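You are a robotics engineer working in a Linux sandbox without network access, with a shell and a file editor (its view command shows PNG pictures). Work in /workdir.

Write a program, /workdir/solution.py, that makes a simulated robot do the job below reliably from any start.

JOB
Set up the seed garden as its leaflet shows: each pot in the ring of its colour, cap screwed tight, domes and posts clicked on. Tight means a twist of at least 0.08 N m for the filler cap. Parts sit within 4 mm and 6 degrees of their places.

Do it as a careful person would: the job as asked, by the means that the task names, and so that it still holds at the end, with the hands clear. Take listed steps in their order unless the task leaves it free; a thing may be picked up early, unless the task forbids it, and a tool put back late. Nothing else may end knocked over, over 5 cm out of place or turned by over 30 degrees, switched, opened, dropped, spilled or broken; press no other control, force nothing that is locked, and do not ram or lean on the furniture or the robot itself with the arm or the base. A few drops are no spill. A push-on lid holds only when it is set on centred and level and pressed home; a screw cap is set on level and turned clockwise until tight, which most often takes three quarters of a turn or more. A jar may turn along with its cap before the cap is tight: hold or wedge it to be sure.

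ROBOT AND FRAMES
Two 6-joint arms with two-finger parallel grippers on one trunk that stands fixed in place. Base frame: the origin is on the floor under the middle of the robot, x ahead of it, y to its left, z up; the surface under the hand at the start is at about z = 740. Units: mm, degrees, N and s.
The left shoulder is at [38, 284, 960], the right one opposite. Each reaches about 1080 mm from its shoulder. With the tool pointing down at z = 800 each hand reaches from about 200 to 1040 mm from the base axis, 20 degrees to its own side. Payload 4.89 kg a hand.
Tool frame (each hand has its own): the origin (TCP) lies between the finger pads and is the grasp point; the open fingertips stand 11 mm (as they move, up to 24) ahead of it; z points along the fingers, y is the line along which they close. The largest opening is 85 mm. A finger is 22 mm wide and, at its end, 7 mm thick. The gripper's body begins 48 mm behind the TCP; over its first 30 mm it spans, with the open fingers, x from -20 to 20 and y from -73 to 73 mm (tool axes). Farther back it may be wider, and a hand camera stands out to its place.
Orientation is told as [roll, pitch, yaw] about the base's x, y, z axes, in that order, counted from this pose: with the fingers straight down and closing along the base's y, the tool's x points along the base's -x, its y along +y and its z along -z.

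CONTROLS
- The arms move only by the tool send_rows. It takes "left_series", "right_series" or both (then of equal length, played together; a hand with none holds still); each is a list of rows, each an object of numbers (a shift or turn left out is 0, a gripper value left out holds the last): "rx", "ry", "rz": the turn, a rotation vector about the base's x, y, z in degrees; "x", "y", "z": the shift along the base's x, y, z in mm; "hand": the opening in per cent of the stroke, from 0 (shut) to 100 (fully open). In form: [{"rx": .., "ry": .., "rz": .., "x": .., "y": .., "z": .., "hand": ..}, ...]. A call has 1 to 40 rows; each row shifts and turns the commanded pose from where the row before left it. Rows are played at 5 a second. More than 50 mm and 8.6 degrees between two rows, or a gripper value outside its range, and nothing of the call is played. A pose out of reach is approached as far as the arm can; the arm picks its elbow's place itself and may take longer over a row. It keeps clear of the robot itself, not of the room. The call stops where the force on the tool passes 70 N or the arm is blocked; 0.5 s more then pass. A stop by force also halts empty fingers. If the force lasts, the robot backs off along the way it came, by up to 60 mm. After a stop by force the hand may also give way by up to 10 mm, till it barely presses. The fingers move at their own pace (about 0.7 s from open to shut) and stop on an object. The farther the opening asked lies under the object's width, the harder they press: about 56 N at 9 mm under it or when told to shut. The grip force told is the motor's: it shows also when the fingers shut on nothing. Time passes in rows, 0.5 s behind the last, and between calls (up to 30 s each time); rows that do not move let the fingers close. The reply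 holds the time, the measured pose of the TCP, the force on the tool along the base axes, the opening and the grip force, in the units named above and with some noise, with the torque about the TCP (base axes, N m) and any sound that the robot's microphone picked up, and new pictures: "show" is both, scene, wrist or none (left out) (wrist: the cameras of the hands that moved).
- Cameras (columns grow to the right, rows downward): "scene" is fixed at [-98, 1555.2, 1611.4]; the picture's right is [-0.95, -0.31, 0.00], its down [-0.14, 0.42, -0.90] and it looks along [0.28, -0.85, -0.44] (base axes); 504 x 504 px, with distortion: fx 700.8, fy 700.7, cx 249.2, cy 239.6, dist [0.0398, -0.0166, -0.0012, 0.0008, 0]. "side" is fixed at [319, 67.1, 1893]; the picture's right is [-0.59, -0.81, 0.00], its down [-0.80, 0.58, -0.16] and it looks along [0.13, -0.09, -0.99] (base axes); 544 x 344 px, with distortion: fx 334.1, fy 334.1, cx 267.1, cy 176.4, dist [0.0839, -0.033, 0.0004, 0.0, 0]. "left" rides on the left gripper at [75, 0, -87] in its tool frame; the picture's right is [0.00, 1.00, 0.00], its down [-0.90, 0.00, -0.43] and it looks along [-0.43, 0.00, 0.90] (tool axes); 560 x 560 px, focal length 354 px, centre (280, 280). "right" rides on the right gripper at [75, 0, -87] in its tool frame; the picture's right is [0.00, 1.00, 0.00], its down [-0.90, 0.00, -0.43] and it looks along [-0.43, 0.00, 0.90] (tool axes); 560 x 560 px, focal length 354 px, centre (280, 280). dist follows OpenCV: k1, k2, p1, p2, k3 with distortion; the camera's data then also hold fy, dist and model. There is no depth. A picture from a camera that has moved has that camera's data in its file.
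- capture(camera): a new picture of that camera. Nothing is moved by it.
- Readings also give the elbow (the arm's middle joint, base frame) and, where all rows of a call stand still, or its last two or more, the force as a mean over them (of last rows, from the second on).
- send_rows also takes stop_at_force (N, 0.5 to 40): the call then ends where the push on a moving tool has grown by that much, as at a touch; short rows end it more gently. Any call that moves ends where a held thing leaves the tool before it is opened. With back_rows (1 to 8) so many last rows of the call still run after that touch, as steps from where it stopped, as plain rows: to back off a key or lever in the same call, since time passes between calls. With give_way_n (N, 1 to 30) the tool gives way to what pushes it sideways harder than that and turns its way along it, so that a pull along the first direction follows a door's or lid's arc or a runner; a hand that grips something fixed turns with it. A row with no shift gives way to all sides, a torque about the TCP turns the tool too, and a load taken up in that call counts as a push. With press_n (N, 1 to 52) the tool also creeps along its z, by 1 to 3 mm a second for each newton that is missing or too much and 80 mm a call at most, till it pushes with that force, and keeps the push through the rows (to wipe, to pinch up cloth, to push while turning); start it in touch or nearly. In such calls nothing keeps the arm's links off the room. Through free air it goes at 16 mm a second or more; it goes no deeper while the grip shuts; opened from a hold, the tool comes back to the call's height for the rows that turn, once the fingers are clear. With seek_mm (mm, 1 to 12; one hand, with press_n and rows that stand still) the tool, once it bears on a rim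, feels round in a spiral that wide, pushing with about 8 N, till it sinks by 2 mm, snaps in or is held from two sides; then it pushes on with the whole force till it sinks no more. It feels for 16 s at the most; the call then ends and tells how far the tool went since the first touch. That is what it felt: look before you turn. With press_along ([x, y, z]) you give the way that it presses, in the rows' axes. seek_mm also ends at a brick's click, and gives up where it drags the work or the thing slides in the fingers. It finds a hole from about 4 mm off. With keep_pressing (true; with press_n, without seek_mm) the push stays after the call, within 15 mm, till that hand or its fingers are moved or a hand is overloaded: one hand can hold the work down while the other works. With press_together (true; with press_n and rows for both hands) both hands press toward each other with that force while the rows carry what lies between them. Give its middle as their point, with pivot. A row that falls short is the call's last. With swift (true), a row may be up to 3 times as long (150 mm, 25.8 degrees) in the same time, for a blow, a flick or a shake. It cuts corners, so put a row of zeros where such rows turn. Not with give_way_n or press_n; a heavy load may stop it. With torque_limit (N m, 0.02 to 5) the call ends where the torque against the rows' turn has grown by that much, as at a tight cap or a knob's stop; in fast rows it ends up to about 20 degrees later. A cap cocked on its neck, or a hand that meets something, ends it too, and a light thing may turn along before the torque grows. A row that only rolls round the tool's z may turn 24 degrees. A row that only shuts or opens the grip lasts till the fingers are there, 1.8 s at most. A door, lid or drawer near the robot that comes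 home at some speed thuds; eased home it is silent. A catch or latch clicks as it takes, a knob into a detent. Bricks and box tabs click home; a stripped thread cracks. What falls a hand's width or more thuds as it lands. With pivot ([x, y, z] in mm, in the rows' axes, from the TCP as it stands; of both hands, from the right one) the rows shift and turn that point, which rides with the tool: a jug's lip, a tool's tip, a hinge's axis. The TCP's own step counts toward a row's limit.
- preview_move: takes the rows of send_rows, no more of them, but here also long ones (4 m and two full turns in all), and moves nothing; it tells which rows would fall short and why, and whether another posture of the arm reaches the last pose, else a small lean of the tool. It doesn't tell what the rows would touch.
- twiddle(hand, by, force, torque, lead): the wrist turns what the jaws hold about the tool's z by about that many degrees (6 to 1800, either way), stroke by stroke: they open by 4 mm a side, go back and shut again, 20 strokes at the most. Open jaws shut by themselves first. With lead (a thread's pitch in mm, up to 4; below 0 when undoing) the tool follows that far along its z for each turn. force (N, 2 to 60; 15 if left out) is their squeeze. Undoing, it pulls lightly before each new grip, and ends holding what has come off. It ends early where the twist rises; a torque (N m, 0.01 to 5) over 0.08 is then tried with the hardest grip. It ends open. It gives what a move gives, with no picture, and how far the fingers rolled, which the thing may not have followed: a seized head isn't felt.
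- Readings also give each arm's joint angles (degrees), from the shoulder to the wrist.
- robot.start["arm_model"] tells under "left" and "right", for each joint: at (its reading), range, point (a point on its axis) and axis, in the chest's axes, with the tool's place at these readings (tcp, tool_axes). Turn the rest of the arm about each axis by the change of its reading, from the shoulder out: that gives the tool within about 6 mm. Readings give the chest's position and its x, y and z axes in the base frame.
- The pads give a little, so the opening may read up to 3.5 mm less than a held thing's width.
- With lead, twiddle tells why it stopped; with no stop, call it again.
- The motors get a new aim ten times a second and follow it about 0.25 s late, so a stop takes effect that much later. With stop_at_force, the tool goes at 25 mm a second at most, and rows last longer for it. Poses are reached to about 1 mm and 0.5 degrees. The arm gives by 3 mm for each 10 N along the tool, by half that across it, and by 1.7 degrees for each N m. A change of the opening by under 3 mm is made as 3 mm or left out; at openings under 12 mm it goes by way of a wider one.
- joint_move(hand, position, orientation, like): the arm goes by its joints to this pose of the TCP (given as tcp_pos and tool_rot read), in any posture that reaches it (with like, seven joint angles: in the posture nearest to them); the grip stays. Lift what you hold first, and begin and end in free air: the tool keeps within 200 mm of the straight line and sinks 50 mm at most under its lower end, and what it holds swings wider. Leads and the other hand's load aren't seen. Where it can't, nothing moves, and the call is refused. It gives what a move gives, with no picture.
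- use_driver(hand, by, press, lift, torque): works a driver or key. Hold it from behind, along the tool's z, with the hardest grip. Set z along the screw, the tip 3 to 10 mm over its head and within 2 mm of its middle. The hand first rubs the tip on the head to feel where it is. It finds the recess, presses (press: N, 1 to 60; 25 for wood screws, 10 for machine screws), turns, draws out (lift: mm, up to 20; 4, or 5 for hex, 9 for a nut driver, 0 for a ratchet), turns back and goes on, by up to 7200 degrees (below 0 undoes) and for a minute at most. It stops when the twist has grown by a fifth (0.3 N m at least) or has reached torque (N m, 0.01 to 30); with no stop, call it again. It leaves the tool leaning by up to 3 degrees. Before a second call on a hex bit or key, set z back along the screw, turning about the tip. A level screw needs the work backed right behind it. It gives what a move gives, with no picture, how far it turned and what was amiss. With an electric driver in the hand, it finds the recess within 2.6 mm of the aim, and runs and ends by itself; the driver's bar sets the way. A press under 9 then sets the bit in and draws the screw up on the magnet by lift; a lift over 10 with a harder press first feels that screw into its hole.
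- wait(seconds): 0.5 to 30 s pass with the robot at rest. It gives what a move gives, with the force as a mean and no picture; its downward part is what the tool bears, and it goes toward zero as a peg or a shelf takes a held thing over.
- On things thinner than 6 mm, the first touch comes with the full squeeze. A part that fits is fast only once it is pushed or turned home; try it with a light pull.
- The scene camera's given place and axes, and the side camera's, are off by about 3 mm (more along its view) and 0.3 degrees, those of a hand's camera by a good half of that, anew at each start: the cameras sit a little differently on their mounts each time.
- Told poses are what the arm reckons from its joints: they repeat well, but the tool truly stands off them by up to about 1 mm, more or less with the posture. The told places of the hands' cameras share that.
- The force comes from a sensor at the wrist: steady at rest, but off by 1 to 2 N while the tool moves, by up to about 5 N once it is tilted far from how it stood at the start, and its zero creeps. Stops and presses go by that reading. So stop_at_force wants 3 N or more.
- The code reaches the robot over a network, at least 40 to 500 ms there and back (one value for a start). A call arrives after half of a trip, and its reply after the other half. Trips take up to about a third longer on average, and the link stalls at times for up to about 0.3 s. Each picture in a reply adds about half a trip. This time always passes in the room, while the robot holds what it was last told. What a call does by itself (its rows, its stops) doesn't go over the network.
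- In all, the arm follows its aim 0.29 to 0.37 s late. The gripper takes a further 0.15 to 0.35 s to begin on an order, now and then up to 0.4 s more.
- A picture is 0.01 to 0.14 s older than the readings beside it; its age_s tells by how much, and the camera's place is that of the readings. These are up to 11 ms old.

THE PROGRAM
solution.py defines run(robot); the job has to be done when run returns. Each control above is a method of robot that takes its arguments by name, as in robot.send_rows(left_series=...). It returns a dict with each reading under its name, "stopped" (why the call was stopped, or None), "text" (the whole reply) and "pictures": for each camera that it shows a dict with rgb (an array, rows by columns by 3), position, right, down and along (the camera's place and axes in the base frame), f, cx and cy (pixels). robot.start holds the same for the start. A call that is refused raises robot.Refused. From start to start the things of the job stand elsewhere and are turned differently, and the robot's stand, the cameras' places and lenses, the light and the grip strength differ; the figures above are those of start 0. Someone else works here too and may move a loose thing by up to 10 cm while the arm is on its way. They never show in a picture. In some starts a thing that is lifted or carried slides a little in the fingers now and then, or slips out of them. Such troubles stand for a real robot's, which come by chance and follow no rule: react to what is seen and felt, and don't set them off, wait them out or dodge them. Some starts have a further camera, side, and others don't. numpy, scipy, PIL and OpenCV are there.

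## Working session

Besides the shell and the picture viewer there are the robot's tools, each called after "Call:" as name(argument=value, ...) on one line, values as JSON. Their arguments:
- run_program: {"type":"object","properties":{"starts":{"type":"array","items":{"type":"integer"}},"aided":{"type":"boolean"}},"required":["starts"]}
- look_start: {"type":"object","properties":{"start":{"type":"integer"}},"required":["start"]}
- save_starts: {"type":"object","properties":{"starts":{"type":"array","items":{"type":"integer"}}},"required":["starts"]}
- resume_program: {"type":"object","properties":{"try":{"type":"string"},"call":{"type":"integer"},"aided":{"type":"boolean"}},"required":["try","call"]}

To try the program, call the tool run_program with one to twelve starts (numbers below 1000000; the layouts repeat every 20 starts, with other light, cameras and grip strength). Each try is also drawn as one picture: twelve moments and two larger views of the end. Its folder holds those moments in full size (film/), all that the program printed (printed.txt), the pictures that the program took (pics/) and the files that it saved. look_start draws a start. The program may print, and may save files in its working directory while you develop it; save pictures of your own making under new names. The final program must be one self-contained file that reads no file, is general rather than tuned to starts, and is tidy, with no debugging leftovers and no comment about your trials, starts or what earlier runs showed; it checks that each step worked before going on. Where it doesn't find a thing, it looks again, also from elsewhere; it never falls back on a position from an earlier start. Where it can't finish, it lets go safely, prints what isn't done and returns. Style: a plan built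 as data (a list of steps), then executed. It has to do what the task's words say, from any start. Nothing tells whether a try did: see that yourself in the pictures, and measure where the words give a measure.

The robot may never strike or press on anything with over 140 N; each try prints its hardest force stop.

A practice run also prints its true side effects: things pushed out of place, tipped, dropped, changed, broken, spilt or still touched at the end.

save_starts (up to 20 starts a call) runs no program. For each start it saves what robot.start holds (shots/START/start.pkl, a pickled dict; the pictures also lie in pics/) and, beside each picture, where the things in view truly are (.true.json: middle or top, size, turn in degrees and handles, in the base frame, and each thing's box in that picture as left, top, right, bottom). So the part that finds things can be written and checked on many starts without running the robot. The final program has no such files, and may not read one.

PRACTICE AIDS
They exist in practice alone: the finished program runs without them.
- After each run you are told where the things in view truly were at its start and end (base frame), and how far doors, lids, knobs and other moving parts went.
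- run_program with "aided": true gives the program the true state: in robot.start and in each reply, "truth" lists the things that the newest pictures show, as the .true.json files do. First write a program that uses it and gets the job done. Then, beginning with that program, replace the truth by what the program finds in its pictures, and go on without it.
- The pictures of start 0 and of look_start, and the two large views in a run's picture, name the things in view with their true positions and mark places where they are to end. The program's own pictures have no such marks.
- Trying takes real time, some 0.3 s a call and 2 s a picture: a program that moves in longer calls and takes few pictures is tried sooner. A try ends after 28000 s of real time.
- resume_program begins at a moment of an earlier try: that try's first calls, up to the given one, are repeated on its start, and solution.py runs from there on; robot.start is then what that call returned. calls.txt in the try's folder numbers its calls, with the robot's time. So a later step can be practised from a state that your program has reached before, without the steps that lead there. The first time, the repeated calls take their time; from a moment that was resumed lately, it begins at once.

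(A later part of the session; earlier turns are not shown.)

```bash
cd /workdir && for s in 714 711 856 719; do echo "== $s"; ls runs/052_start$s/pics | grep png | awk -F_ '$1>90 && $1<290' | tr '\n' ' '; echo; done; sed -n 85,215p runs/052_start714/calls.txt | grep -v preview | tr '\n' ';'; cat caps.py; cat lg.sh; cat build.py; cat src/hooks.py
```

```text
== 714
096_left.png 099_left.png 103_left.png 107_left.png 114_left.png 118_left.png 132_left.png 133_left.png 136_left.png 139_left.png 143_left.png 146_left.png 150_left.png 154_left.png 155_left.png 158_left.png 162_left.png 165_left.png 169_left.png 172_left.png 176_left.png 177_left.png 180_left.png 184_left.png 187_left.png 191_left.png 194_left.png 198_left.png 199_left.png 202_left.png 205_left.png 209_left.png 212_left.png 216_left.png 219_left.png 220_left.png 224_left.png 227_left.png 230_left.png 234_left.png 237_left.png 240_left.png 241_left.png 245_left.png 248_left.png 251_left.png 255_left.png 258_left.png 261_left.png 262_left.png 266_left.png 269_left.png 272_left.png 275_left.png 279_left.png 282_left.png 283_left.png 286_left.png 289_left.png 
== 711
092_left.png 095_left.png 099_left.png 103_left.png 110_left.png 114_left.png 125_left.png 138_left.png 151_left.png 186_left.png 187_left.png 190_left.png 191_left.png 195_left.png 196_left.png 199_left.png 202_left.png 205_left.png 215_left.png 249_left.png 252_left.png 253_left.png 256_left.png 257_left.png 260_left.png 261_left.png 264_left.png 269_right.png 272_right.png 275_right.png 278_right.png 281_right.png 285_right.png 288_right.png 
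== 856
094_left.png 097_left.png 101_left.png 104_left.png 112_left.png 115_left.png 122_left.png 125_left.png 129_left.png 132_left.png 139_left.png 144_left.png 217_left.png 218_left.png 221_left.png 224_left.png 228_left.png 234_left.png 238_left.png 244_left.png 248_left.png 249_left.png 252_left.png 255_left.png 258_left.png 268_left.png 283_left.png 
== 719
098_left.png 101_left.png 164_left.png 167_left.png 174_left.png 179_left.png 190_left.png 203_left.png 216_left.png 250_left.png 253_left.png 254_left.png 257_left.png 258_left.png 262_left.png 263_left.png 266_left.png 270_right.png 273_right.png 277_right.png 280_right.png 283_right.png 286_right.png 
85 172.3 s send_rows;86 172.5 s capture;87 175.7 s send_rows;88 178.0 s send_rows;91 184.9 s send_rows;92 185.2 s capture;94 187.7 s send_rows;95 189.2 s send_rows;96 189.6 s capture;98 191.6 s send_rows;99 193.1 s send_rows;100 194.6 s send_rows;101 197.2 s send_rows;102 198.5 s wait;103 199.8 s wait;104 201.1 s wait;105 203.8 s send_rows;106 206.1 s send_rows;107 207.8 s send_rows;108 208.1 s capture;109 208.8 s capture;111 212.1 s send_rows;112 212.4 s capture;114 217.4 s send_rows;115 217.7 s capture;117 228.1 s send_rows;118 228.4 s capture;120 237.8 s send_rows;121 238.0 s capture;123 248.0 s send_rows;124 248.3 s capture;126 259.8 s send_rows;127 260.2 s capture;128 268.0 s capture;130 270.5 s send_rows;131 270.8 s capture;133 274.1 s send_rows;134 274.4 s capture;136 285.3 s send_rows;137 285.6 s capture;139 294.3 s send_rows;140 294.6 s capture;142 304.3 s send_rows;143 304.5 s capture;145 315.9 s send_rows;146 316.1 s capture;147 324.3 s capture;149 326.9 s send_rows;150 327.1 s capture;152 330.3 s send_rows;153 330.6 s capture;155 341.4 s send_rows;156 341.8 s capture;158 350.7 s send_rows;159 351.0 s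 capture;161 360.7 s send_rows;162 361.0 s capture;164 372.6 s send_rows;165 372.9 s capture;166 380.9 s capture;168 383.5 s send_rows;169 383.8 s capture;171 387.0 s send_rows;172 387.3 s capture;174 397.9 s send_rows;175 398.1 s capture;177 407.1 s send_rows;178 407.4 s capture;180 417.3 s send_rows;181 417.6 s capture;183 429.1 s send_rows;184 429.4 s capture;185 437.8 s capture;187 440.3 s send_rows;188 440.6 s capture;190 443.9 s send_rows;191 444.2 s capture;193 455.5 s send_rows;194 455.8 s capture;196 464.9 s send_rows;197 465.2 s capture;199 475.1 s send_rows;200 475.4 s capture;202 486.8 s send_rows;203 487.1 s capture;204 495.7 s capture;206 498.2 s send_rows;207 498.6 s capture;209 501.8 s send_rows;210 502.1 s capture;212 513.4 s send_rows;213 513.7 s capture;215 522.4 s send_rows;import re,glob,sys,numpy as np
for d in sorted(sum([glob.glob(f'runs/{int(r):03d}_start*') for r in sys.argv[1:]],[])):
    L=open(d+'/log.txt').read(); m=re.search(r'== step 2 .*?(?=== step 3|== end)',L,re.S)
    if not m: continue
    out=[];last=None;tot=0;seat=None
    for l in m[0].split('\n'):
        f=re.search(r'follow deck .*? \[[\d. -]+ ([\d.]+)\] h',l)
        if f and seat is None: seat=float(f[1])+11.8+25.6
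        g=re.search(r'-> \[(.*?)\] \[(.*?)\] F\[(.*?)\] T\[(.*?)\]',l)
        if 'MISHAP' in l: out.append('MISHAP')
        if not g or ' wait ' in l: continue
        p,r,F,T=(np.array(x.split(),float) for x in g.groups())
        if 'TOUCH' in l and not out: out.append(f'touch {p[2]-seat:+.1f}')
        if 'press_n' in l and seat:
            tot+=last[1][2]-r[2]
            if 'torque_limit' in l: out.append(f'{tot:.0f}:{last[0][2]-seat:+.1f}>{p[2]-seat:+.1f}'+('!' if 'the torque' in l else '')+f'(m{np.hypot(*T[:2]):.1f})')
            else: fin=(p[2]-seat,T[2])
        last=(p,r)
    print(d[5:].replace('_start','_'),' '.join(out),f'| {tot:.0f} {fin[0]:+.1f} T{fin[1]:.2f}')
#!/bin/bash
# lg.sh run [from-step [to-step]] : condensed log (no plain moves)
d=$(python3 -c "import glob,sys;r='$1'.split('_');print(glob.glob('runs/%03d_start%s'%(int(r[0]),r[1] if len(r)>1 else '*'))[0])")
awk -v a=${2:--1} -v b=${3:-99} 'BEGIN{s=-1} /^== step/{s=$3} s>=a&&s<=b' $d/log.txt | grep -v ' look \| wait ' | grep -Ev '^  #[0-9]+ t[0-9]+ . [0-9]+  -> .* g[-0-9.]+ $' | sed "s/'stop_at_force'/saf/; s/stopped in row/row/; s/ (\(left\|right\) hand)//; s/the \(left\|right\) tool went since the first touch/went/" | cut -c1-${W:-260}
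"""build.py final | dev [last=N] [resume=runs/X:step]"""
import sys,base64,pickle,glob
src=''.join(open(f).read() for f in sorted(glob.glob('/workdir/src/p[0-9]_*.py')))
o=dict(a.split('=') for a in sys.argv[2:])
if sys.argv[1]!='final':
    res=''
    if 'resume' in o:
        d,i=o['resume'].split(':'); b=open(f'{d}/state{i}.pkl','rb').read(); res=base64.b64encode(b).decode(); print('resume at call',pickle.loads(b)['n'])
    src+=f"\n_RESUME={res!r}\n_LAST={o.get('last',99)}\n_SNAP={o.get('snap',1)}\n_FIRST={o.get('first')}\n_AT={o.get('at',0)}\n"+open('/workdir/src/hooks.py').read()
    if 'extra' in o: src+=open(o['extra']).read()
open('/workdir/solution.py','w').write(src); compile(src,'s','exec')


# ============================================================ DEV HOOKS (not in the final program)
import pickle as _pk, time as _tm, base64 as _b64, traceback as _tb, re as _re
_LOG = open("log.txt", "w"); _S = {"n": 0, "views": [], "fits": [], "depth": 0, "t0": _tm.time(), "truth": {}, "step": -1}
def _log(*a): print(*a, file=_LOG, flush=True)
def _f(v, d=1): return "[" + " ".join(f"{x:.{d}f}" for x in v) + "]"
def lean(T): return float(np.degrees(np.arccos(np.clip(T[2, 2], -1, 1))))
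def _p(T): return f"{_f(origin(T))} h{heading(T):.1f} l{lean(T):.1f}"
_KNOWN = _re.compile(r"^(time_s|left_|right_|chest|picture|left joints allow|right joints allow)")
class _Robot:
    def __init__(s, r): s.r = r; s.start = r.start; s.Refused = r.Refused
    def __getattr__(s, name):
        fn = getattr(s.r, name)
        def call(**k):
            try: r = fn(**k)
            except Exception as e: _log("   !!", name, repr(e)[:300]); raise
            _S["n"] += 1
            if r.get("truth"): _S["last_truth"] = r["truth"]
            if name == "capture": return r
            if name == "preview_move":
                if "short" in r["text"]: _log("     preview", r["text"][:110])
                return r
            side = k.get("hand") or ("left" if "left_series" in k else "right" if "right_series" in k else _S.get("side", "left")); _S["side"] = side
            rows = k.get(side + "_series", []); opts = {a: b for a, b in k.items() if "series" not in a and a != "hand"}
            if side + "_tcp_pos" not in r: _log(f"  #{_S['n']} {name} {r['text'][:300]}"); return r
            extra = " | ".join(l for l in r["text"].split("\n") if l.strip() and not _KNOWN.match(l))
            extra = extra.replace("; the commanded pose now lies on the row's line, as far along as the tool got", "").replace("the force on the tool changed by as much as was asked", "TOUCH")
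            hand = [round(x["hand"] * .853, 1) for x in rows if "hand" in x][:1]
            _log(f"  #{_S['n']} t{r['time_s']:.0f} {side[0]} {name if name != 'send_rows' else len(rows)} {opts or ''}{hand or ''} -> {_f(r[side+'_tcp_pos'])} {_f(r[side+'_tool_rot'])} "
                 f"F{_f(r.get(side+'_mean force', r[side+'_force']))} T{_f(r[side+'_wrist_torque'],3)} w{r[side+'_grip_width']} g{r[side+'_grasp_force']} {extra}")
            return r
        return call
_SH = {**{k: v for k, v in list(globals().items()) if isinstance(v, Shape)}, **{f"{k}[{c}]": s for k, v in list(globals().items()) if isinstance(v, dict) for c, s in v.items() if isinstance(s, Shape)}}
_SH.update({"L:" + k: v.toppled for k, v in list(_SH.items()) if v.round and all(isinstance(c, Cone) for c in v.solids)})
def _sn(shape):
    if shape.edges and isinstance(shape.edges[0], Contour): return next(k for k, v in _SH.items() if k.startswith("L:") and v.name == shape.name)
    return next(k for k, v in _SH.items() if v.edges is shape.edges)
_look0 = Arm.look
def _look(self):
    v = _look0(self); v.n = _S["n"]; v.side = self.side
    _S["views"].append(dict(n=v.n, side=self.side, tool=v.reading, w=v.opening, rig=dict(vars(v.rig)), f=v.focal, mid=v.middle,
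        parts=[(_sn(p.shape), p.pose.copy(), getattr(p, "name", "")) for p in _S["bench"].others()], load=self.load and self.load.name, truth=_S.get("last_truth"), step=_S["step"]))
    _log(f"  #{v.n} look {self.side}")
    return v
Arm.look = _look
_fit0, _search0, _me0, _ml0 = fit, search, Bench.measure, Bench.measure_load
def _rec(tag, t, pose, views, frame=None, more=""):
    ns = [v.n for v in views]; d = origin(t.pose) - origin(pose)
    if frame is not None: d = d @ frame[:3, :3]
    _log(f"     {tag} {ns} {t.score:.2f} {_p(t.pose)} d{_f(d)} {more}"); _S["fits"].append((ns, _sn(t.shape), t.pose, t.score, dict(vars(views[0].rig))))
def _deep(fn, *a, **k):
    _S["depth"] += 1
    try: return fn(*a, **k)
    finally: _S["depth"] -= 1
def fit(shape, pose, views, slack, others=(), *a, **k):
    t = _fit0(shape, pose, views, slack, others, *a, **k)
    if not _S["depth"]: _rec("fit " + shape.name, t, pose, views)
    return t
_fr0 = fit_rig
def fit_rig(shape, pose, views, others):
    m0 = views[0].rig.mount; t = _fr0(shape, pose, views, others); m = inverse(m0) @ views[0].rig.mount
    _rec("rig", t, pose, views, more="mount " + _f(origin(m),2) + _f(turn_between(np.eye(4), m),2) + " skew " + _f(turn_between(np.eye(4), views[0].rig.skew),2) + _tr(_S["bench"].parts["deck"], pose=t.pose))
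    return t
def _me(self, part, views, pose, *a, **k):
    import sys
    t = _deep(_me0, self, part, views, pose, *a, **k); who = sys._getframe(1).f_code.co_name
    if who != "check_neighbours" or t.score < part.kind.sure: _rec(f"{who} {part.name}", t, pose, views, more=_tr(part, pose=t.pose))
    return t
def _tr(part, frame=None, pose=None):
    """truth minus estimate"""
    T = _S.get("last_truth"); pose = part.pose if pose is None else pose
    if not T: return ""
    key = {"float": "float", "deck": "deck", "tank": "tank", "cap": "cap", "lamp": "bar"}.get(part.name.split()[0], part.name if "pot" in part.name else part.name.split()[0]).replace(" pot", " net pot")
    C = [t for t in T if key in t["name"]]
    if not C: return ""
    h = {"deck": 29, "float": 80, "sponge": 66}.get(key, part.shape.height); c = carry(pose, [0, 0, h / 2]); t = min(C, key=lambda t: length(np.array(t["centre"]) - c)); d = np.array(t["centre"]) - c
    return f" TRUE{_f(d, 0)} tilt{t['tilt']}"
def _ml(self, arm, view):
    part, before = arm.load, arm.load.pose
    try: _deep(_ml0, self, arm, view)
    finally:
        t = Thing(part.shape, part.pose, rate(part.shape, part.pose, [view])); G = arm.in_hand @ DOWN
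        _rec("load " + part.name, t, before, [view], arm.tool, f"in hand {_f(origin(G))} {_f(turn_between(np.eye(4), G))}" + _tr(part, arm.tool))
Bench.measure, Bench.measure_load = _me, _ml
def search(shape, view, centre, *a, **k):
    t0 = _tm.time(); f = _deep(_search0, shape, view, centre, *a, **k)
    if f and f[0].score > 0.45 or _S["step"] >= 0: _log(f"     search {shape.name} #{view.n} z{centre[2]:.0f} {_tm.time()-t0:.1f}s " + "; ".join(f"{t.score:.2f} {_f(origin(t.pose),0)}" for t in f[:5 if _S["step"] < 0 else 2]))
    for t in f[:4]:
        if t.score > 0.4: _S["fits"].append(([view.n], _sn(shape), t.pose, t.score, dict(vars(view.rig))))
    return f
_lo0 = locate
def locate(shape, views, centre, half, heights, others):
    t0 = _tm.time(); F = _deep(_lo0, shape, views, centre, half, heights, others); G = []; ns = [v.n for v in views]
    for f in F:
        if all(length(origin(f.pose) - origin(g.pose)) > 10 for g in G): G.append(f)
    P = next(p for p in _S["bench"].parts.values() if p.kind.shape is shape)
    _log(f"     locate {shape.name} {ns} {_tm.time()-t0:.0f}s " + "; ".join(f"{t.score:.2f} {_f(carry(t.pose, [0, 0, shape.height / 2]), 0)} l{lean(t.pose):.0f} az{np.degrees(np.arctan2(t.pose[1, 2], t.pose[0, 2])):.0f}" + _tr(P, pose=t.pose) * (t is G[0]) for t in G[:3]))
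    for t in G[:1]: _S["fits"].append((ns, _sn(t.shape), t.pose, t.score, dict(vars(views[0].rig))))
    return F
_ch0 = Bench.choose_hold
def _ch(self, arm, part):
    h, o = _ch0(self, arm, part); T = part.pose @ h
    if tilt_of(h @ DOWN) > 3 or tilt_of(part.pose) > 3: _log(f"     hold lean {tilt_of(h @ DOWN):.0f} {part.missed[-1:]} hand tilt {tilt_of(T @ DOWN):.0f} yaw {yaw_of(T):.0f} room {self.room(T, o, part):.0f}")
    return h, o
Bench.choose_hold = _ch
_M0 = Mishap.__init__
def _mi(self, *a): _M0(self, *a); _log("  MISHAP", *a)
Mishap.__init__ = _mi
def _dump(b):
    return dict(parts=[{**vars(p), "shape": _sn(p.shape), "kind": None} for p in b.parts.values()], racks=[r.pose for r in b.racks], level=b.level, working=b.working and b.working.side,
        arms={s: dict(aim=a.aim, rig=dict(vars(a.rig)), calibrated=a.calibrated) for s, a in b.arms.items()}, n=_S["n"])
_co0, _B0, _sv0, _run0 = carry_out, Bench.__init__, Bench.survey, run
def _Bi(self, robot):
    if _RESUME:
        robot.start = dict(robot.start); robot.start["pictures"] = {s: {"position": [0, 0, 0], "right": [1, 0, 0], "down": [0, 1, 0], "along": [0, 0, 1]} for s in ("left", "right")}
    _B0(self, robot); _S["bench"] = self
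Bench.__init__ = _Bi
def _sv(self, *a):
    if not _RESUME or _S.get("resumed"): return _sv0(self, *a)
    st = _pk.loads(_b64.b64decode(_RESUME)); _S["n"] = st["n"]; _S["first"] = _FIRST if _FIRST is not None else st["step"]; _S["resumed"] = True
    for d in st["parts"]:
        p = Part(d["name"], KIT.get(d["name"]) or Kind(LUG, 0.4), d["pose"]); vars(p).update({**d, "kind": p.kind, "shape": _SH[d["shape"]]}); self.parts[p.name] = p
    self.racks = [Thing(RACK, p) for p in st["racks"]]
    self.level = st["level"]; self.working = self.arms.get(st["working"])
    for s, d in st["arms"].items():
        a = self.arms[s]; a.aim, a.calibrated, a.rig = d["aim"], d["calibrated"], Rig(**d["rig"])
        if _AT: a.aim = a.tool; _S["n"] = _AT
Bench.survey = _sv
class _Stop(BaseException): pass
for _s in PLAN: _s.inner = _s.action
def carry_out(bench, step):
    i = next(i for i, s in enumerate(PLAN) if s is step); _co0 = step.inner
    if i < _S["step"]: _log("== again", step.part); return _co0(bench, step)
    if i < _S.get("first", 0): return
    if i != _S["step"]:
        bench.robot.wait(seconds=0.5) if _SNAP else None
        _S["step"] = i; _pk.dump(dict(_dump(bench), step=i), open(f"state{i}.pkl", "wb"))
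    if i > _LAST: raise _Stop
    _log(f"== step {i} {step.part} -> {step.onto[0]}  (call {_S['n']}, real {_tm.time()-_S['t0']:.0f}s)")
    return _co0(bench, step)
for _s in PLAN: _s.action = carry_out
def run(robot):
    try: _run0(_Robot(robot))
    except _Stop: pass
    except Exception: _log(_tb.format_exc()); print(_tb.format_exc()[-150:])
    finally:
        _log(f"== end real {_tm.time()-_S['t0']:.0f}s"); _pk.dump({k: _S[k] for k in ("views", "fits")}, open("views.pkl", "wb"))
```

View /workdir/runs/052_start714/film.png

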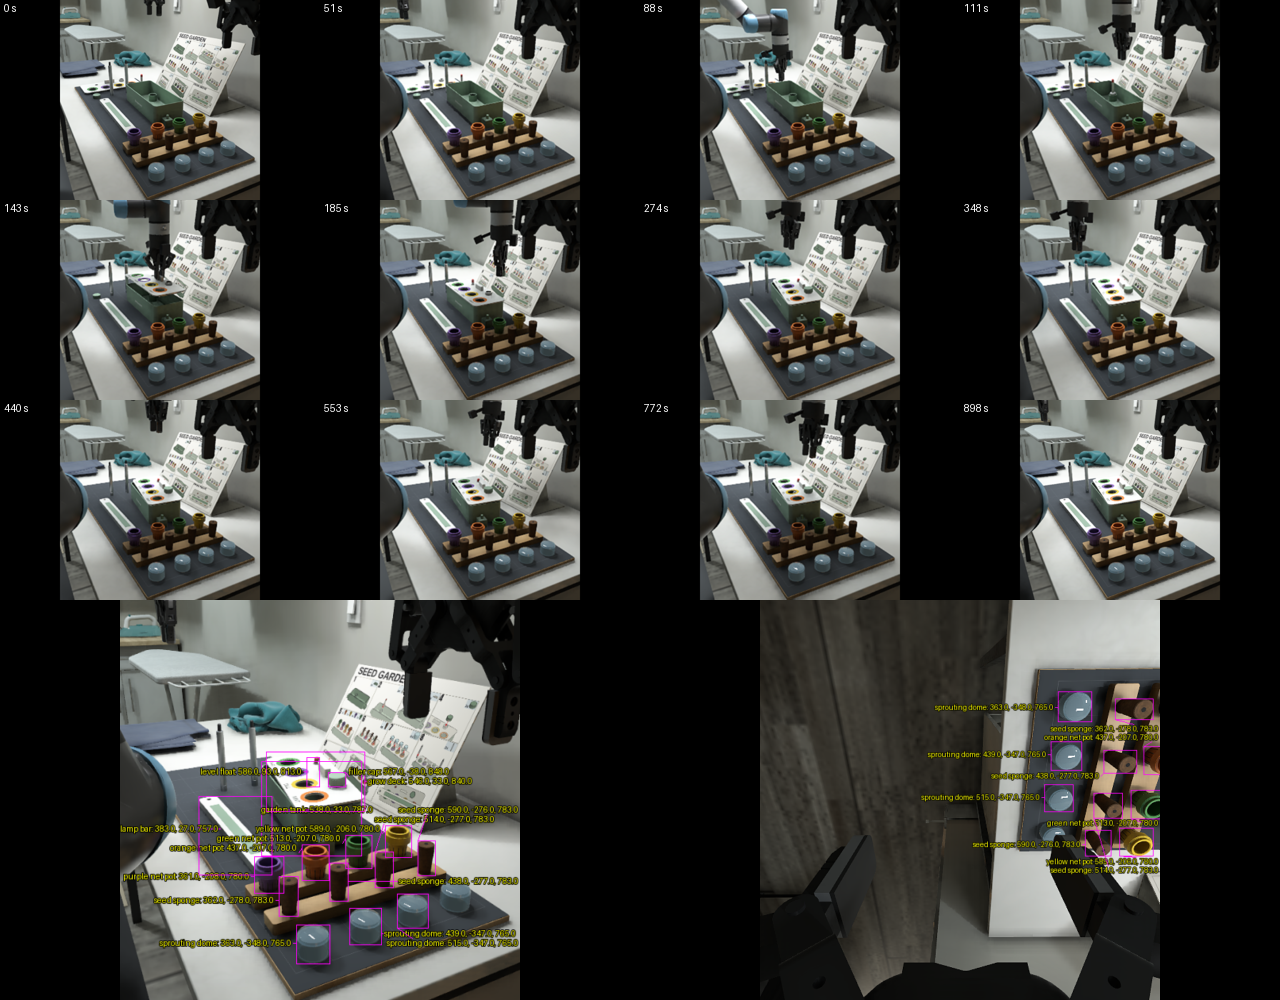

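```bash
cd /workdir && cat > /tmp/sheet.py <<'EOF'
import sys, glob
from PIL import Image, ImageDraw
d = sys.argv[1]; names = sys.argv[2:]
S = 420
sheet = Image.new('RGB', (4*S, ((len(names)+3)//4)*S))
for i, n in enumerate(names):
    dd = d
    if ':' in n: dd, n = n.split(':')
    f = glob.glob(f'/workdir/runs/{dd}/pics/{int(n):03d}_*.png')[0]
    t = Image.open(f).convert('RGB').resize((S, S))
    ImageDraw.Draw(t).text((4, 4), dd[-3:] + ' ' + n, fill=(255, 0, 0))
    sheet.paste(t, ((i % 4) * S, (i // 4) * S))
sheet.save('/tmp/sheet.png')
EOF
python3 /tmp/sheet.py 052_start714 96 99 114 118 132 133 136 139; cat src/p3_bench.py
```

```text
# ---------------------------------------------------------------------------- the kit

@dataclass
class Grip:
    width: float    # between the pads
    point: tuple    # the TCP in the part's frame, with the hand coming from above
    roll: int = 0   # a quarter turn has the pads on the part's two ends


def across(*places):
    """Grips across a round part, each given by its width and its height."""
    return [Grip(width, (0, 0, z)) for width, z in places]


def by_ends(shape):
    return [Grip(shape.height, (0, 0, shape.height / 2 + PADS), roll) for roll in (90, -90)]


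@dataclass(eq=False)
class Kind:
    """How parts of one shape are told and held."""
    shape: Shape
    sure: float                 # the least score at which a find is believed
    grips: list = ()            # the first is for setting it in, the others for getting it into the open
    squeeze: float = 12         # how far under a grip's width the jaws are driven
    twins: tuple = tuple(range(0, 360, 15))   # the turns that leave the part as it was
    peek: tuple = (190, 0, 0)   # to see past it: the camera's distance, its further yaw, and how far it looks aside
    held: Shape = None          # how it looks in the fingers and in its seat, where that differs
    seated: Shape = None
    racked: bool = False
    soft: bool = False


KIT = {
    "tank": Kind(TANK, 0.56, twins=(0,)),
    "deck": Kind(DECK, 0.65, [Grip(12, (*HANDLE, 37))], twins=(0,), peek=(300, 90, 60)),
    "lamp bar": Kind(BAR, 0.8, [Grip(40, (x, 0, 24.5)) for x in (-34, 130, -130, 160, -160)],
                     twins=(0, 180), peek=(190, 0, 65)),
    "float": Kind(FLOAT, 0.55, across((10, 72), (10, 50), (26, 21)) + by_ends(FLOAT)),
    "cap": Kind(CAP, 0.6, across((34, 26)) + by_ends(CAP)),
    **{f"post {number}": Kind(POST, 0.52, across((15, 110), (15, 85), (15, 55))) for number in (1, 2)},
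    **{f"sponge {number}": Kind(SPONGE, 0.66, across((24.8, 73), (22.5, 50), (20, 30)) + by_ends(SPONGE), 4.5,
                                held=HELD_SPONGE, racked=True, soft=True) for number in (1, 2, 3, 4)},
    **{f"dome {number}": Kind(DOME, 0.66, across((41.2, 26.5)) + by_ends(DOME), 4.5) for number in (1, 2, 3, 4)},
    **{f"{colour} pot": Kind(POTS[colour], 0.5, across((41.4, 66.5), (33, 36)) + by_ends(SEATED_POT), 5,
                             held=BARE_POTS[colour], seated=SEATED_POT, racked=True) for colour in RING_COLOURS}}


class Part(Thing):
    def __init__(self, name, kind, pose, fitted=False):
        super().__init__(kind.shape, pose)
        self.name, self.kind = name, kind
        self.fitted = fitted    # it belongs to the garden and goes where that goes
        self.lost = False       # it has left the fingers and not been seen since
        self.home = pose        # where it stood at first
        self.seat = None        # where it belongs, as last measured
        self.width = None       # of the grip by which it was last taken
        self.awkward = False    # that hold is good only for getting it into the open
        self.missed = []        # the holds that have come to nothing since it tumbled


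# ---------------------------------------------------------------------------- the workbench

MAT_HEIGHT = 750
MOST_TILT = 62    # of the hand, as it takes or puts down a part
LEANS = (0, 12, 24, 36, 48, 60, 90, 102, 78, 114, 130, 180, 155)   # of the hand to the part


def holds(part, grip, lean, lift=0):
    """The hand's poses for that grip and lean, raised by lift or till they clear what the part rests on."""
    hand = np.concatenate([solid.points() for solid in gripper(grip.width)])
    for twin, angle in product(part.kind.twins, {lean, -lean}):
        hold = swung(turn(z=twin) @ shift(*grip.point) @ DOWN, angle, grip.roll)
        hold = above(hold, 0 if part.shape.round else 0.14 * lean)
        tool = part.pose @ hold
        rise = max(part.points[:, 2].min() + 1.5 - carry(tool, hand)[:, 2].min(), lift)
        lets_it_stand = tilt_of(hold @ DOWN) > MOST_TILT or carry(hold, hand)[:, 2].min() > -7
        if tilt_of(tool @ DOWN) < MOST_TILT and lets_it_stand and (not rise or rise < 12 and abs(tool[2, 1]) < 0.2):
            yield above(tool, rise)


class Bench:
    """The two arms, and what is known of the things on the table."""

    def __init__(self, robot):
        self.robot = robot
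        self.arms = {side: Arm(robot, side) for side in ("left", "right")}
        self.working = None
        self.parts, self.racks, self.level = {}, [], MAT_HEIGHT

    def others(self, *parts):
        return [part for part in self.parts.values() if part not in parts] + self.racks

    @property
    def garden(self):
        """The part by which the place of all that is built together is best seen."""
        return self.parts["deck" if self.parts["deck"].fitted else "tank"]

    # ---- getting about

    def arm_for(self, place):
        border = self.parts["tank"].pose[1, 3] - 110 if self.parts else -200
        return self.arms["left" if place[1] > border else "right"]

    def take_arm(self, place):
        """The arm on the side of that place, with the other one out of its way."""
        arm = self.arm_for(place)
        if arm is not self.working:
            self.park(self.arms["right" if arm.side == "left" else "left"])
            self.working = arm
        return arm

    def park(self, arm):
        self.travel(arm, moved_to(pointing(0), [400, 520 * arm.outward, self.level + 330]))

    def safe_height(self, arm, start, goal):
        """The TCP's height at which hand and load pass over all that stands near the way."""
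        way = np.linspace(origin(start), origin(goal), 20)[:, :2]
        hang, reach = 25, 130
        if arm.load:
            offsets = np.concatenate([carry(pose @ arm.in_hand, arm.load.shape.points) - origin(pose)
                                      for pose in (start, goal)])
            hang, reach = max(hang, -offsets[:, 2].min()), max(reach, 40 + np.hypot(*offsets[:, :2].T).max())
        tops = [other.points[:, 2].max() for other in self.others(arm.load)
                if np.hypot(*(way - origin(other.pose)[:2]).T).min() < reach + other.shape.radius]
        if len(self.parts) < len(KIT):
            tops.append(self.level + POST.height)
        return max(tops + [self.level + 60]) + hang + 18

    def travel(self, arm, goal, **options):
        """Up, across and down."""
        start = arm.aim
        height = max(self.safe_height(arm, start, goal), min(start[2, 3], goal[2, 3]))
        clear = at_height(goal, max(goal[2, 3], self.safe_height(arm, goal, goal)))
        arm.move(*[at_height(pose, height) for pose in (start, clear) if pose[2, 3] < height - 1], clear, **options)
        if clear[2, 3] > goal[2, 3]:
            arm.sink(goal)

    def look_at(self, arm, target, distance, yaw=0.0, pitch=0.0, aside=0.0, opening=None):
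        """A picture of the target: from farther off if things are in the way, at a slant if it is out of reach."""
        for lean in sorted(range(-40, 41, 5), key=abs):
            poses = (arm.viewpoint(target, farther, yaw, pitch, aside, lean) for farther in count(distance, 5))
            pose = next(pose for pose in poses if pose[2, 3] >= self.safe_height(arm, pose, pose))
            if arm.reaches(above(pose, 15)):
                self.travel(arm, pose, opening=opening)
                break
        return arm.look()

    def room(self, tool, opening, part):
        """The gap, as far as it matters, between the hand at that pose and all but the part."""
        points = [carry(self.parts["tank"].pose, LEAFLET), *(other.points for other in self.others(part))]
        local = carry(inverse(tool), np.concatenate(points))
        local = local[(np.hypot(*local[:, :2].T) < 125) & (local[:, 2] < fingertips(opening) - 1)]
        return min(solid.gap(local).min(initial=14) for solid in gripper(opening))

    def roomiest(self, arm, tools, opening, part, yaw, least=-np.inf):
        """The pose with most room among those that the arm reaches, the nearer to yaw the better; or None."""
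        rooms, yaws = np.array([self.room(tool, opening, part) for tool in tools]), np.array([*map(yaw_of, tools)])
        for index in np.argsort(0.01 * abs(yaws - yaw) + 100 * (abs(yaws) > YAW_LIMIT) - rooms):
            if rooms[index] >= least and arm.reaches(above(tools[index], 70), above(tools[index], -8)):
                return tools[index]
        return None

    # ---- finding

    def survey(self):
        """Finds the tank, and round about it the rest of the kit."""
        self.parts, self.racks = {}, []
        for x, y, pitch in [(520, 100, 8), (700, 100, -5), (520, -150, 8), (520, 350, 8), (350, 100, 8)]:
            target = np.array([x, y, self.level])
            if not self.parts:
                self.collect(["tank"], self.look_at(self.take_arm(target), target, 460, 0, pitch), target, 250)
        if not self.parts:
            raise Mishap("the tank is nowhere to be seen")
        tank = self.parts["tank"]
        self.level = tank.pose[2, 3]
        for x, y in [(-55, 270), (-55, 0), (-55, -300), (-160, 300), (20, 330), (-55, 450), (-55, 150),
                     (-190, 0), (-55, -150), (-160, -300), (20, -300), (-55, -450)]:
            missing = [name for name in KIT if name not in self.parts]
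            if missing:
                target = origin(tank.pose) + [x, y, 0]
                self.collect(missing, self.look_at(self.take_arm(target), target, 410, 0, 8), target, 170)
        if len(self.parts) < len(KIT):
            raise Mishap("nowhere to be seen: " + ", ".join(name for name in KIT if name not in self.parts))
        for number, peg in enumerate(PEGS, 1):
            name = f"lug {number}"
            self.parts[name] = Part(name, Kind(LUG, 0.4), tank.pose @ shift(*peg), fitted=True)
        for part in self.parts.values():
            if part.kind.racked:
                self.racks.append(Thing(RACK, moved_to(tank.pose, origin(part.pose))))

    def collect(self, names, view, centre, half):
        """Notes which of these parts the picture shows."""
        finds = {}
        for name in names:
            kind = KIT[name]
            if kind.shape.name not in finds:
                finds[kind.shape.name] = self.candidates(kind, view, centre, half, self.others())
            if finds[kind.shape.name]:
                self.parts[name] = Part(name, kind, finds[kind.shape.name].pop(0).pose, fitted=name == "tank")

    def candidates(self, kind, view, centre, half, others):
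        """The believable finds of a kind that stand clear of other things, the best first."""
        turns = (0,) if kind.shape.round else np.arange(0, 360 / len(kind.twins), 5)
        finds = []
        for found in search(kind.shape, view, centre, half, others, turns):
            if found.score >= kind.sure and stands_clear(kind.shape, found.pose, others + finds, 4):
                finds.append(found)
        return finds

    def calibrate(self, arm):
        """Learns how the camera sits on the hand, from the deck seen from several sides."""
        deck = self.parts["deck"]
        middle, others = carry(deck.pose, [0, -10, 10]), self.others(deck)
        views = [self.look_at(arm, middle, distance, yaw, pitch) for distance, yaw, pitch in
                 [(200, 90, 0), (320, 90, -18), (260, 0, 18), (300, -90, -20), (200, -90, 0)]]
        before = replace(arm.rig)
        found = fit_rig(DECK, fit(DECK, deck.pose, views[-1:], LEVEL_SLACK, others, reaches=(10, 8, 6, 4)).pose,
                        views, others)
        if found.score < 0.7:
            arm.rig.mount, arm.rig.skew = before.mount, before.skew
            self.hunt(arm, deck)
            raise Mishap("the pictures of the deck don't agree")
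        if any(other.calibrated for other in self.arms.values()):
            arm.rig.lift = deck.pose[2, 3] - found.pose[2, 3]
        else:
            self.level = found.pose[2, 3]
            for thing in self.others():
                thing.pose = at_height(thing.pose, self.level)
        self.settle(deck, at_height(found.pose, deck.pose[2, 3]))
        arm.aim, arm.calibrated = arm.tool, True

    def settle(self, part, pose):
        """Notes the part's pose; with the garden goes all that is fitted to it."""
        if part is self.garden:
            change = pose @ inverse(part.pose)
            for other in self.parts.values():
                if other.fitted and other is not part:
                    other.pose = change @ other.pose
        part.pose, part.lost = pose, False

    def measure(self, part, views, pose, rise=0.0):
        """The best fit of the part within a few millimetres of that pose; it or its ends may stand higher by rise."""
        others, slack = self.others(part), (3, 3, rise, *((0, 0, 0) if part.shape.round else (rise / 2, rise / 2, 2)))
        shifts = square(4, 1)
        likeliest = shifts[rough_scores(part.shape, pose, shifts, views[0], 1).argmax()]
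        return max((fit(part.shape, guess, views, slack, others)
                    for guess in (pose, shift(*likeliest) @ pose)), key=lambda found: found.score)

    def follow(self, part, views, sure, rise=0.0):
        """Measures the part at its known place; tells whether it is there."""
        found = self.measure(part, views, part.pose, rise)
        there = min(rate(part.shape, found.pose, [view], self.others(part)) for view in views) >= sure
        if there:
            self.settle(part, found.pose)
        return there

    def hunt(self, arm, part):
        """Looks for a part that isn't where it was; one that slipped may have fallen some way back."""
        back = (origin(part.home) - origin(part.pose))[:2] * part.lost
        last = origin(part.pose)[:2] + min(length(back), 70) * unit(back)
        for offset in [(0, 0), (-130, 0), (0, 170), (0, -170), (90, 0)]:
            finder = self.find_round if part.kind.shape.round else self.find_flat
            for found in finder(arm, part, np.r_[last + offset, self.level]):
                part.shape = part.kind.shape
                self.settle(part, found.pose)
                return
        raise Mishap(f"the {part.name} is nowhere to be seen")

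    def find_flat(self, arm, part, centre):
        """Yields finds of a level part: at its old height in the garden, else on the mat or the table."""
        view = self.look_at(arm, centre, 340, 0, 5)
        for height in [part.pose[2, 3]] if part.fitted else (self.level, self.level - 10):
            for found in self.candidates(part.kind, view, np.r_[centre[:2], height], 160, self.others(part)):
                yield replace(found, pose=at_height(found.pose, height))

    def find_round(self, arm, part, centre):
        """Yields finds of a part that may have tumbled; what isn't plain from afar is looked at from near by."""
        shape, tried = part.kind.shape, []

        def finds(target, distance, half):
            views = [self.look_at(arm, target, distance, yaw, pitch, opening=STROKE)
                     for yaw, pitch in ((0, 5), (90, -15), (-90, -15))]
            return locate(shape, views, target, half, self.level, self.others(part))

        for found in finds(centre + [0, 0, 25], 380, 140):
            middle = carry(found.pose, [0, 0, shape.height / 2])
            if found.score < 0.42 or len(tried) == 3 or any(length(middle - other) < 25 for other in tried):
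                continue
            tried.append(middle)
            if found.score < 0.85 or tilt_of(found.pose) > 1 or shape.mouth:
                found = next(iter(finds(middle, 220, 24)), None)
            if found and found.score > 0.5:
                on_mat = tilt_of(found.pose) < 1 and abs(found.pose[2, 3] - self.level) < 4
                yield replace(found, pose=at_height(found.pose, self.level)) if on_mat else found

    def check_neighbours(self, arm, part, view):
        """Makes sure that the loose parts round about still stand where they were seen."""
        for other in list(self.parts.values()):
            if other is part or other.fitted or other.lost or length(origin(other.pose) - origin(part.pose)) > 170:
                continue
            in_sight = len(visible_outline(other.shape, other.pose, view, self.others(other))[0])
            whole = len(other.shape.outline(carry(inverse(other.pose), origin(view.pose)))[0])
            if in_sight > 0.7 * whole and self.measure(other, [view], other.pose).score < 0.55 * other.kind.sure:
                self.hunt(arm, other)
                raise Mishap(f"the {other.name} has been moved")

    # ---- handling

    def fetch(self, part):
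        """Takes hold of the part wherever it is; gives the arm that has it."""
        if part.lost:
            self.hunt(self.working, part)
        arm = self.take_arm(origin(part.pose))
        if not arm.calibrated:
            self.calibrate(arm)
        self.take_hold(arm, part)
        return arm

    def choose_hold(self, arm, part):
        """The plainest hold for which there is room: the hand's pose in the part's frame, and the jaws' opening."""
        grips = part.kind.grips
        for least, grip, lean, lift, play in product((3, 0), grips, LEANS, (0, 6), (20, 10)):
            if (grip, lean, lift) in part.missed or play > 10 and (lean or lift) or grip.roll and lean:
                continue
            tool = self.roomiest(arm, list(holds(part, grip, lean, lift)), grip.width + play, part, 0, least)
            if tool is not None:
                part.width = grip.width
                part.awkward = grip is not grips[0] or part.shape.round and (part.lost or lift > 0 or lean > 24)
                part.missed += [(grip, lean, lift)] * part.lost
                return inverse(part.pose) @ tool, grip.width + play
        if part.lost or part.pose[2, 3] < self.level + 4:
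            self.nudge(arm, part)
        raise Mishap(f"there was no room to take hold of the {part.name}")

    def take_hold(self, arm, part):
        """Closes the fingers on the part; one that stands upright is measured from afar and near by on the way."""
        part.lost = tumbled = tilt_of(part.pose) > 10
        (hold, opening), views = self.choose_hold(arm, part), []

        def keep_track():
            views.append(arm.look())
            if not (tumbled or any(self.follow(part, views, 0.8 * part.kind.sure, rise) for rise in (0, 3))):
                self.hunt(arm, part)
                raise Mishap(f"the {part.name} has been moved")
            return part.pose @ hold

        tool = part.pose @ hold
        far, near = max(self.safe_height(arm, tool, tool), tool[2, 3] + 120), part.points[:, 2].max() + 42
        self.travel(arm, at_height(tool, far), opening=opening)
        tool = keep_track()
        self.check_neighbours(arm, part, views[0])
        arm.move(at_height(tool, far))
        arm.sink(at_height(tool, near))
        tool = keep_track()
        arm.sink(at_height(tool, near - 6), tool, within=7 if tumbled else 3)
        self.close_on(arm, part)

    def close_on(self, arm, part):
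        kind, opening = part.kind, arm.opening
        arm.set_opening(part.width - kind.squeeze)
        if not arm.grips(part):
            arm.set_opening(opening)
            raise Mishap(f"the fingers did not close on the {part.name}")
        if kind.shape.round:
            part.pose = part.pose @ turn(z=heading(inverse(part.pose) @ arm.tool @ turn(z=90)) - 90)
        flat = (arm.opening + 0.5) / part.width if kind.soft else 1.0
        part.shape = replace(kind.held or kind.shape, flat=flat, tint=None)
        arm.load, arm.in_hand, arm.clicked = part, inverse(arm.tool) @ part.pose, False

    def open_spots(self, part):
        """Yields places on the mat that lie far from all else, within the bounds of where the kit stood."""
        tank = self.parts["tank"].pose
        homes = carry(inverse(tank), [origin(other.home) for other in self.parts.values()])[:, :2]
        spots = np.array(list(product(*map(np.arange, homes.min(axis=0), homes.max(axis=0) + 1, (20, 20)), [0])))
        spots = carry(tank, spots[Box((-140, 140), (-60, 60), (-1, 1)).gap(spots) > 0])
        gaps, _ = KDTree(np.concatenate([other.points[:, :2] for other in self.others(part)])).query(spots[:, :2])
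        merits = np.minimum(gaps, 90) - 0.03 * np.linalg.norm(spots - origin(part.pose), axis=1)
        for _ in range(8):
            best = spots[merits.argmax()]
            merits[np.linalg.norm(spots - best, axis=1) < 70] = -np.inf
            yield best

    def put_aside(self, arm, part):
        """Puts the load down in the open, as nearly upright as this hold allows, and so that a better one is free."""
        kind = part.kind
        for tilt in (0, kind.shape.resting_tilt, 180):
            attitude = min((turn(y=tilt) @ turn(z=twin) for twin in kind.twins),
                           key=lambda pose: tilt_of(pose @ inverse(arm.in_hand) @ DOWN))
            if tilt_of(attitude @ inverse(arm.in_hand) @ DOWN) < MOST_TILT:
                break
        for spot, angle in product(self.open_spots(part), (90, -90, 180, 45, -45, 135, -135, 0)):
            points = carry(turn(z=angle) @ attitude, kind.shape.points)
            pose = shift(*spot - [*points.mean(axis=0)[:2], points[:, 2].min()]) @ turn(z=angle) @ attitude
            part.pose, now = pose, pose @ inverse(arm.in_hand)
            then = holds(part, kind.grips[0], {0: 0, 180: 130}.get(tilt, 48))
            if (arm.reaches(at_height(now, self.safe_height(arm, arm.aim, now) + 15))
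                    and all(self.roomiest(taker, list(tools), kind.grips[0].width + 10, part, 0, 4) is not None
                            for taker, tools in ((arm, [now]), (self.arm_for(spot), then)))):
                self.travel(arm, above(now, 25))
                self.measure_load(arm, arm.look())
                arm.feel(above(pose @ inverse(arm.in_hand), -12), force=3)
                self.release(arm)
                part.home, part.missed = pose, []
                return
        part.pose = arm.tool @ arm.in_hand
        self.release(arm)
        raise Mishap(f"there is no open place for the {part.name}")

    def drag_home(self, arm, part):
        """Drags the load back over the mat toward where it lay at first."""
        way = (origin(part.home) - origin(part.pose))[:2]
        arm.feel(above(arm.aim, 2), shift(*way, 2) @ arm.aim, force=12, pace=5)
        self.release(arm)

    def nudge(self, arm, part):
        """Drags a hemmed-in part a little way toward more room, under the shut fingertips."""
        crowd = KDTree(np.concatenate([other.points for other in self.others(part)]))
        way = max((carry(turn(z=angle), [40, 0, 0]) for angle in range(0, 360, 15)),
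                  key=lambda way: sum(crowd.query(part.points + share * way)[0].min() for share in (0.3, 0.6, 1)))
        self.fingertips_on(arm, part)
        arm.press(4)
        arm.press(4, shift(*way) @ arm.aim)
        arm.move(above(arm.tool, 50), pace=10)
        part.pose, part.lost, part.missed = shift(*way) @ part.pose, True, []

    def fingertips_on(self, arm, part):
        """Lowers the shut fingers over the part's middle; tells whether they felt its top."""
        top = np.r_[carry(part.pose, [0, 0, part.shape.height / 2])[:2], part.points[:, 2].max() + fingertips(0)]
        tools = [moved_to(pointing(yaw), top) for yaw in [yaw_of(arm.tool), *range(-135, 136, 15)]]
        tool = self.roomiest(arm, tools, 0, part, yaw_of(arm.tool))
        if tool is None:
            raise Mishap(f"the {part.name} is out of reach")
        self.travel(arm, above(tool, 23), opening=0, within=1.5)
        return arm.feel(above(tool, -5)) > 1

    def measure_load(self, arm, view):
        """Measures how the load sits in the fingers, where it may have slid or swung."""
        part, tool = arm.load, arm.tool
        shifts = np.array([(x, 0, z) for x in (-1, 0, 1) for z in range(-4, 25)]) @ tool[:3, :3].T
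        seeds = []
        for swing in range(-24, 25, 3):
            pose = swung(tool, swing) @ arm.in_hand
            scores = rough_scores(part.shape, pose, shifts, view, 1)
            seeds.append((scores.max() + (swing == 0), shift(*shifts[scores.argmax()]) @ pose))
        slack = (0.8, 0.8, 3, 0.3, 1, 0 if part.shape.round else 0.5)
        finds = [fit(part.shape, pose, [view], slack, frame=tool @ shift(z=PADS))
                 for pose in [part.pose] + [pose for _, pose in sorted(seeds, key=lambda seed: -seed[0])[:3]]]
        found = max(finds, key=lambda thing: thing.score - 0.08 * (thing is not finds[0])
                    - min(0.03 * length(turn_between(part.pose, thing.pose)), 0.2))
        if found.score > (0.3 if found is finds[0] else 0.45):
            arm.in_hand, part.pose = inverse(tool) @ found.pose, found.pose

    def release(self, arm):
        """Opens the fingers and lifts them clear of the part."""
        part, arm.load = arm.load, None
        part.lost = True
        arm.set_opening(part.width + 10)
        arm.move(at_height(arm.aim, part.points[:, 2].max() + 36), pace=20)

    def clear_away(self):
        """Puts what is still in the fingers down where it was taken from, and parks the arms."""
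        for arm in self.arms.values():
            if arm.load:
                tool = arm.load.home @ inverse(arm.in_hand)
                if tilt_of(tool @ DOWN) > 25:
                    tool = moved_to(pointing(yaw_of(arm.aim)), origin(arm.load.home))
                tool = above(tool, self.level - carry(tool @ arm.in_hand, arm.load.shape.points)[:, 2].min())
                self.travel(arm, above(tool, 50))
                arm.feel(above(tool, -3))
                self.release(arm)
            self.park(arm)
```

View /tmp/sheet.png

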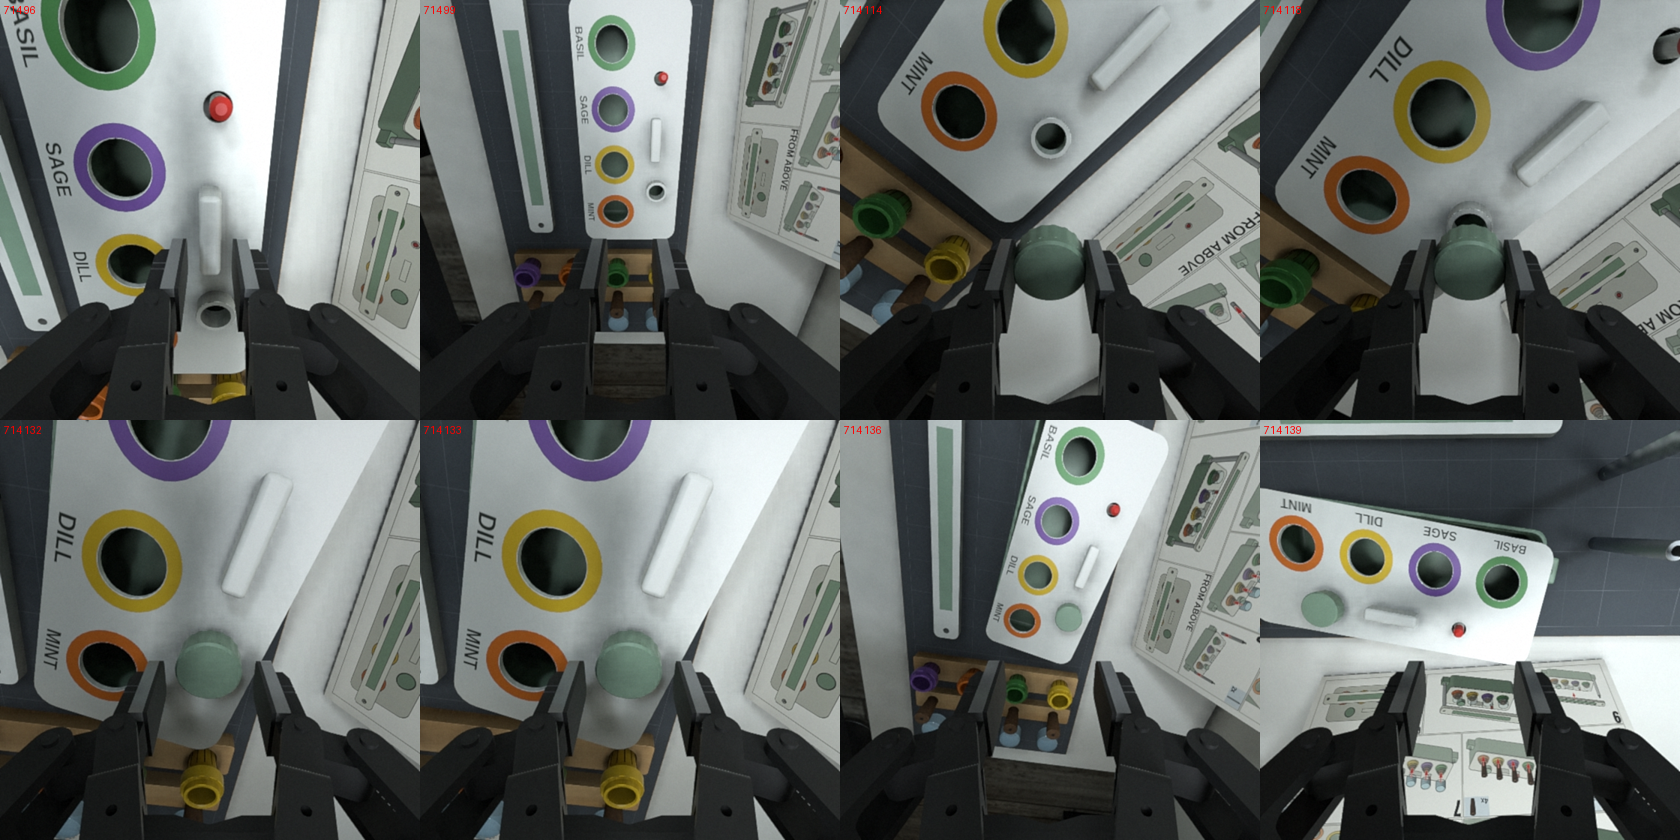

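```bash
cd /workdir && ls runs | tr '\n' ' ' | fold -w 200; echo; python3 caps.py 50 41 42 43 44 45 34 35 36 37 38 39 2>&1 | cut -c1-220; grep -l "not surely" runs/*/log.txt
```

```text
002_start0 003_start0 004_start0 005_start0 006_start21 006_start22 006_start23 006_start24 006_start32 006_start34 007_start0 008_start0 009_start0 010_start0 011_start0 012_start0 013_start1 014_sta
rt1 014_start2 015_start2 015_start3 015_start4 015_start5 017_start2 017_start3 018_start2 018_start3 019_start2 019_start3 020_start2 021_start12 021_start3 021_start4 021_start6 022_start12 023_sta
rt12 023_start7 023_start8 023_start9 024_start12 025_start10 025_start11 025_start12 025_start13 025_start14 025_start15 025_start16 025_start17 026_start11 027_start10 028_start14 029_start10 029_st
art11 029_start14 029_start15 029_start16 029_start17 029_start18 029_start19 030_start14 031_start14 032_start14 032_start3 032_start7 033_start200 033_start221 033_start242 033_start263 033_start284
 033_start305 033_start326 033_start347 033_start368 033_start389 033_start410 033_start432 034_start12 034_start16 034_start3 034_start4 034_start9 035_start10 035_start12 035_start3 035_start4 036_s
tart10 036_start12 036_start3 036_start7 037_start10 037_start12 037_start16 037_start5 038_start7 039_start5 040_start611 040_start612 040_start613 040_start614 040_start615 040_start616 040_start617
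 040_start618 040_start619 040_start620 040_start623 040_start627 041_start612 042_start615 043_start615 044_start615 045_start615 046_start615 047_start615 048_start615 049_start615 050_start612 050_
start613 050_start615 050_start623 051_start700 051_start701 051_start702 051_start703 051_start704 051_start705 051_start706 051_start707 051_start708 051_start709 051_start712 051_start716 052_start
710 052_start711 052_start713 052_start714 052_start715 052_start717 052_start718 052_start719 052_start832 052_start845 052_start856 052_start868 
Traceback (most recent call last):
  File "/workdir/caps.py", line 19, in <module>
    print(d[5:].replace('_start','_'),' '.join(out),f'| {tot:.0f} {fin[0]:+.1f} T{fin[1]:.2f}')
                                                                   ^^^
NameError: name 'fin' is not defined. Did you mean: 'bin'?
runs/050_start612/log.txt
```

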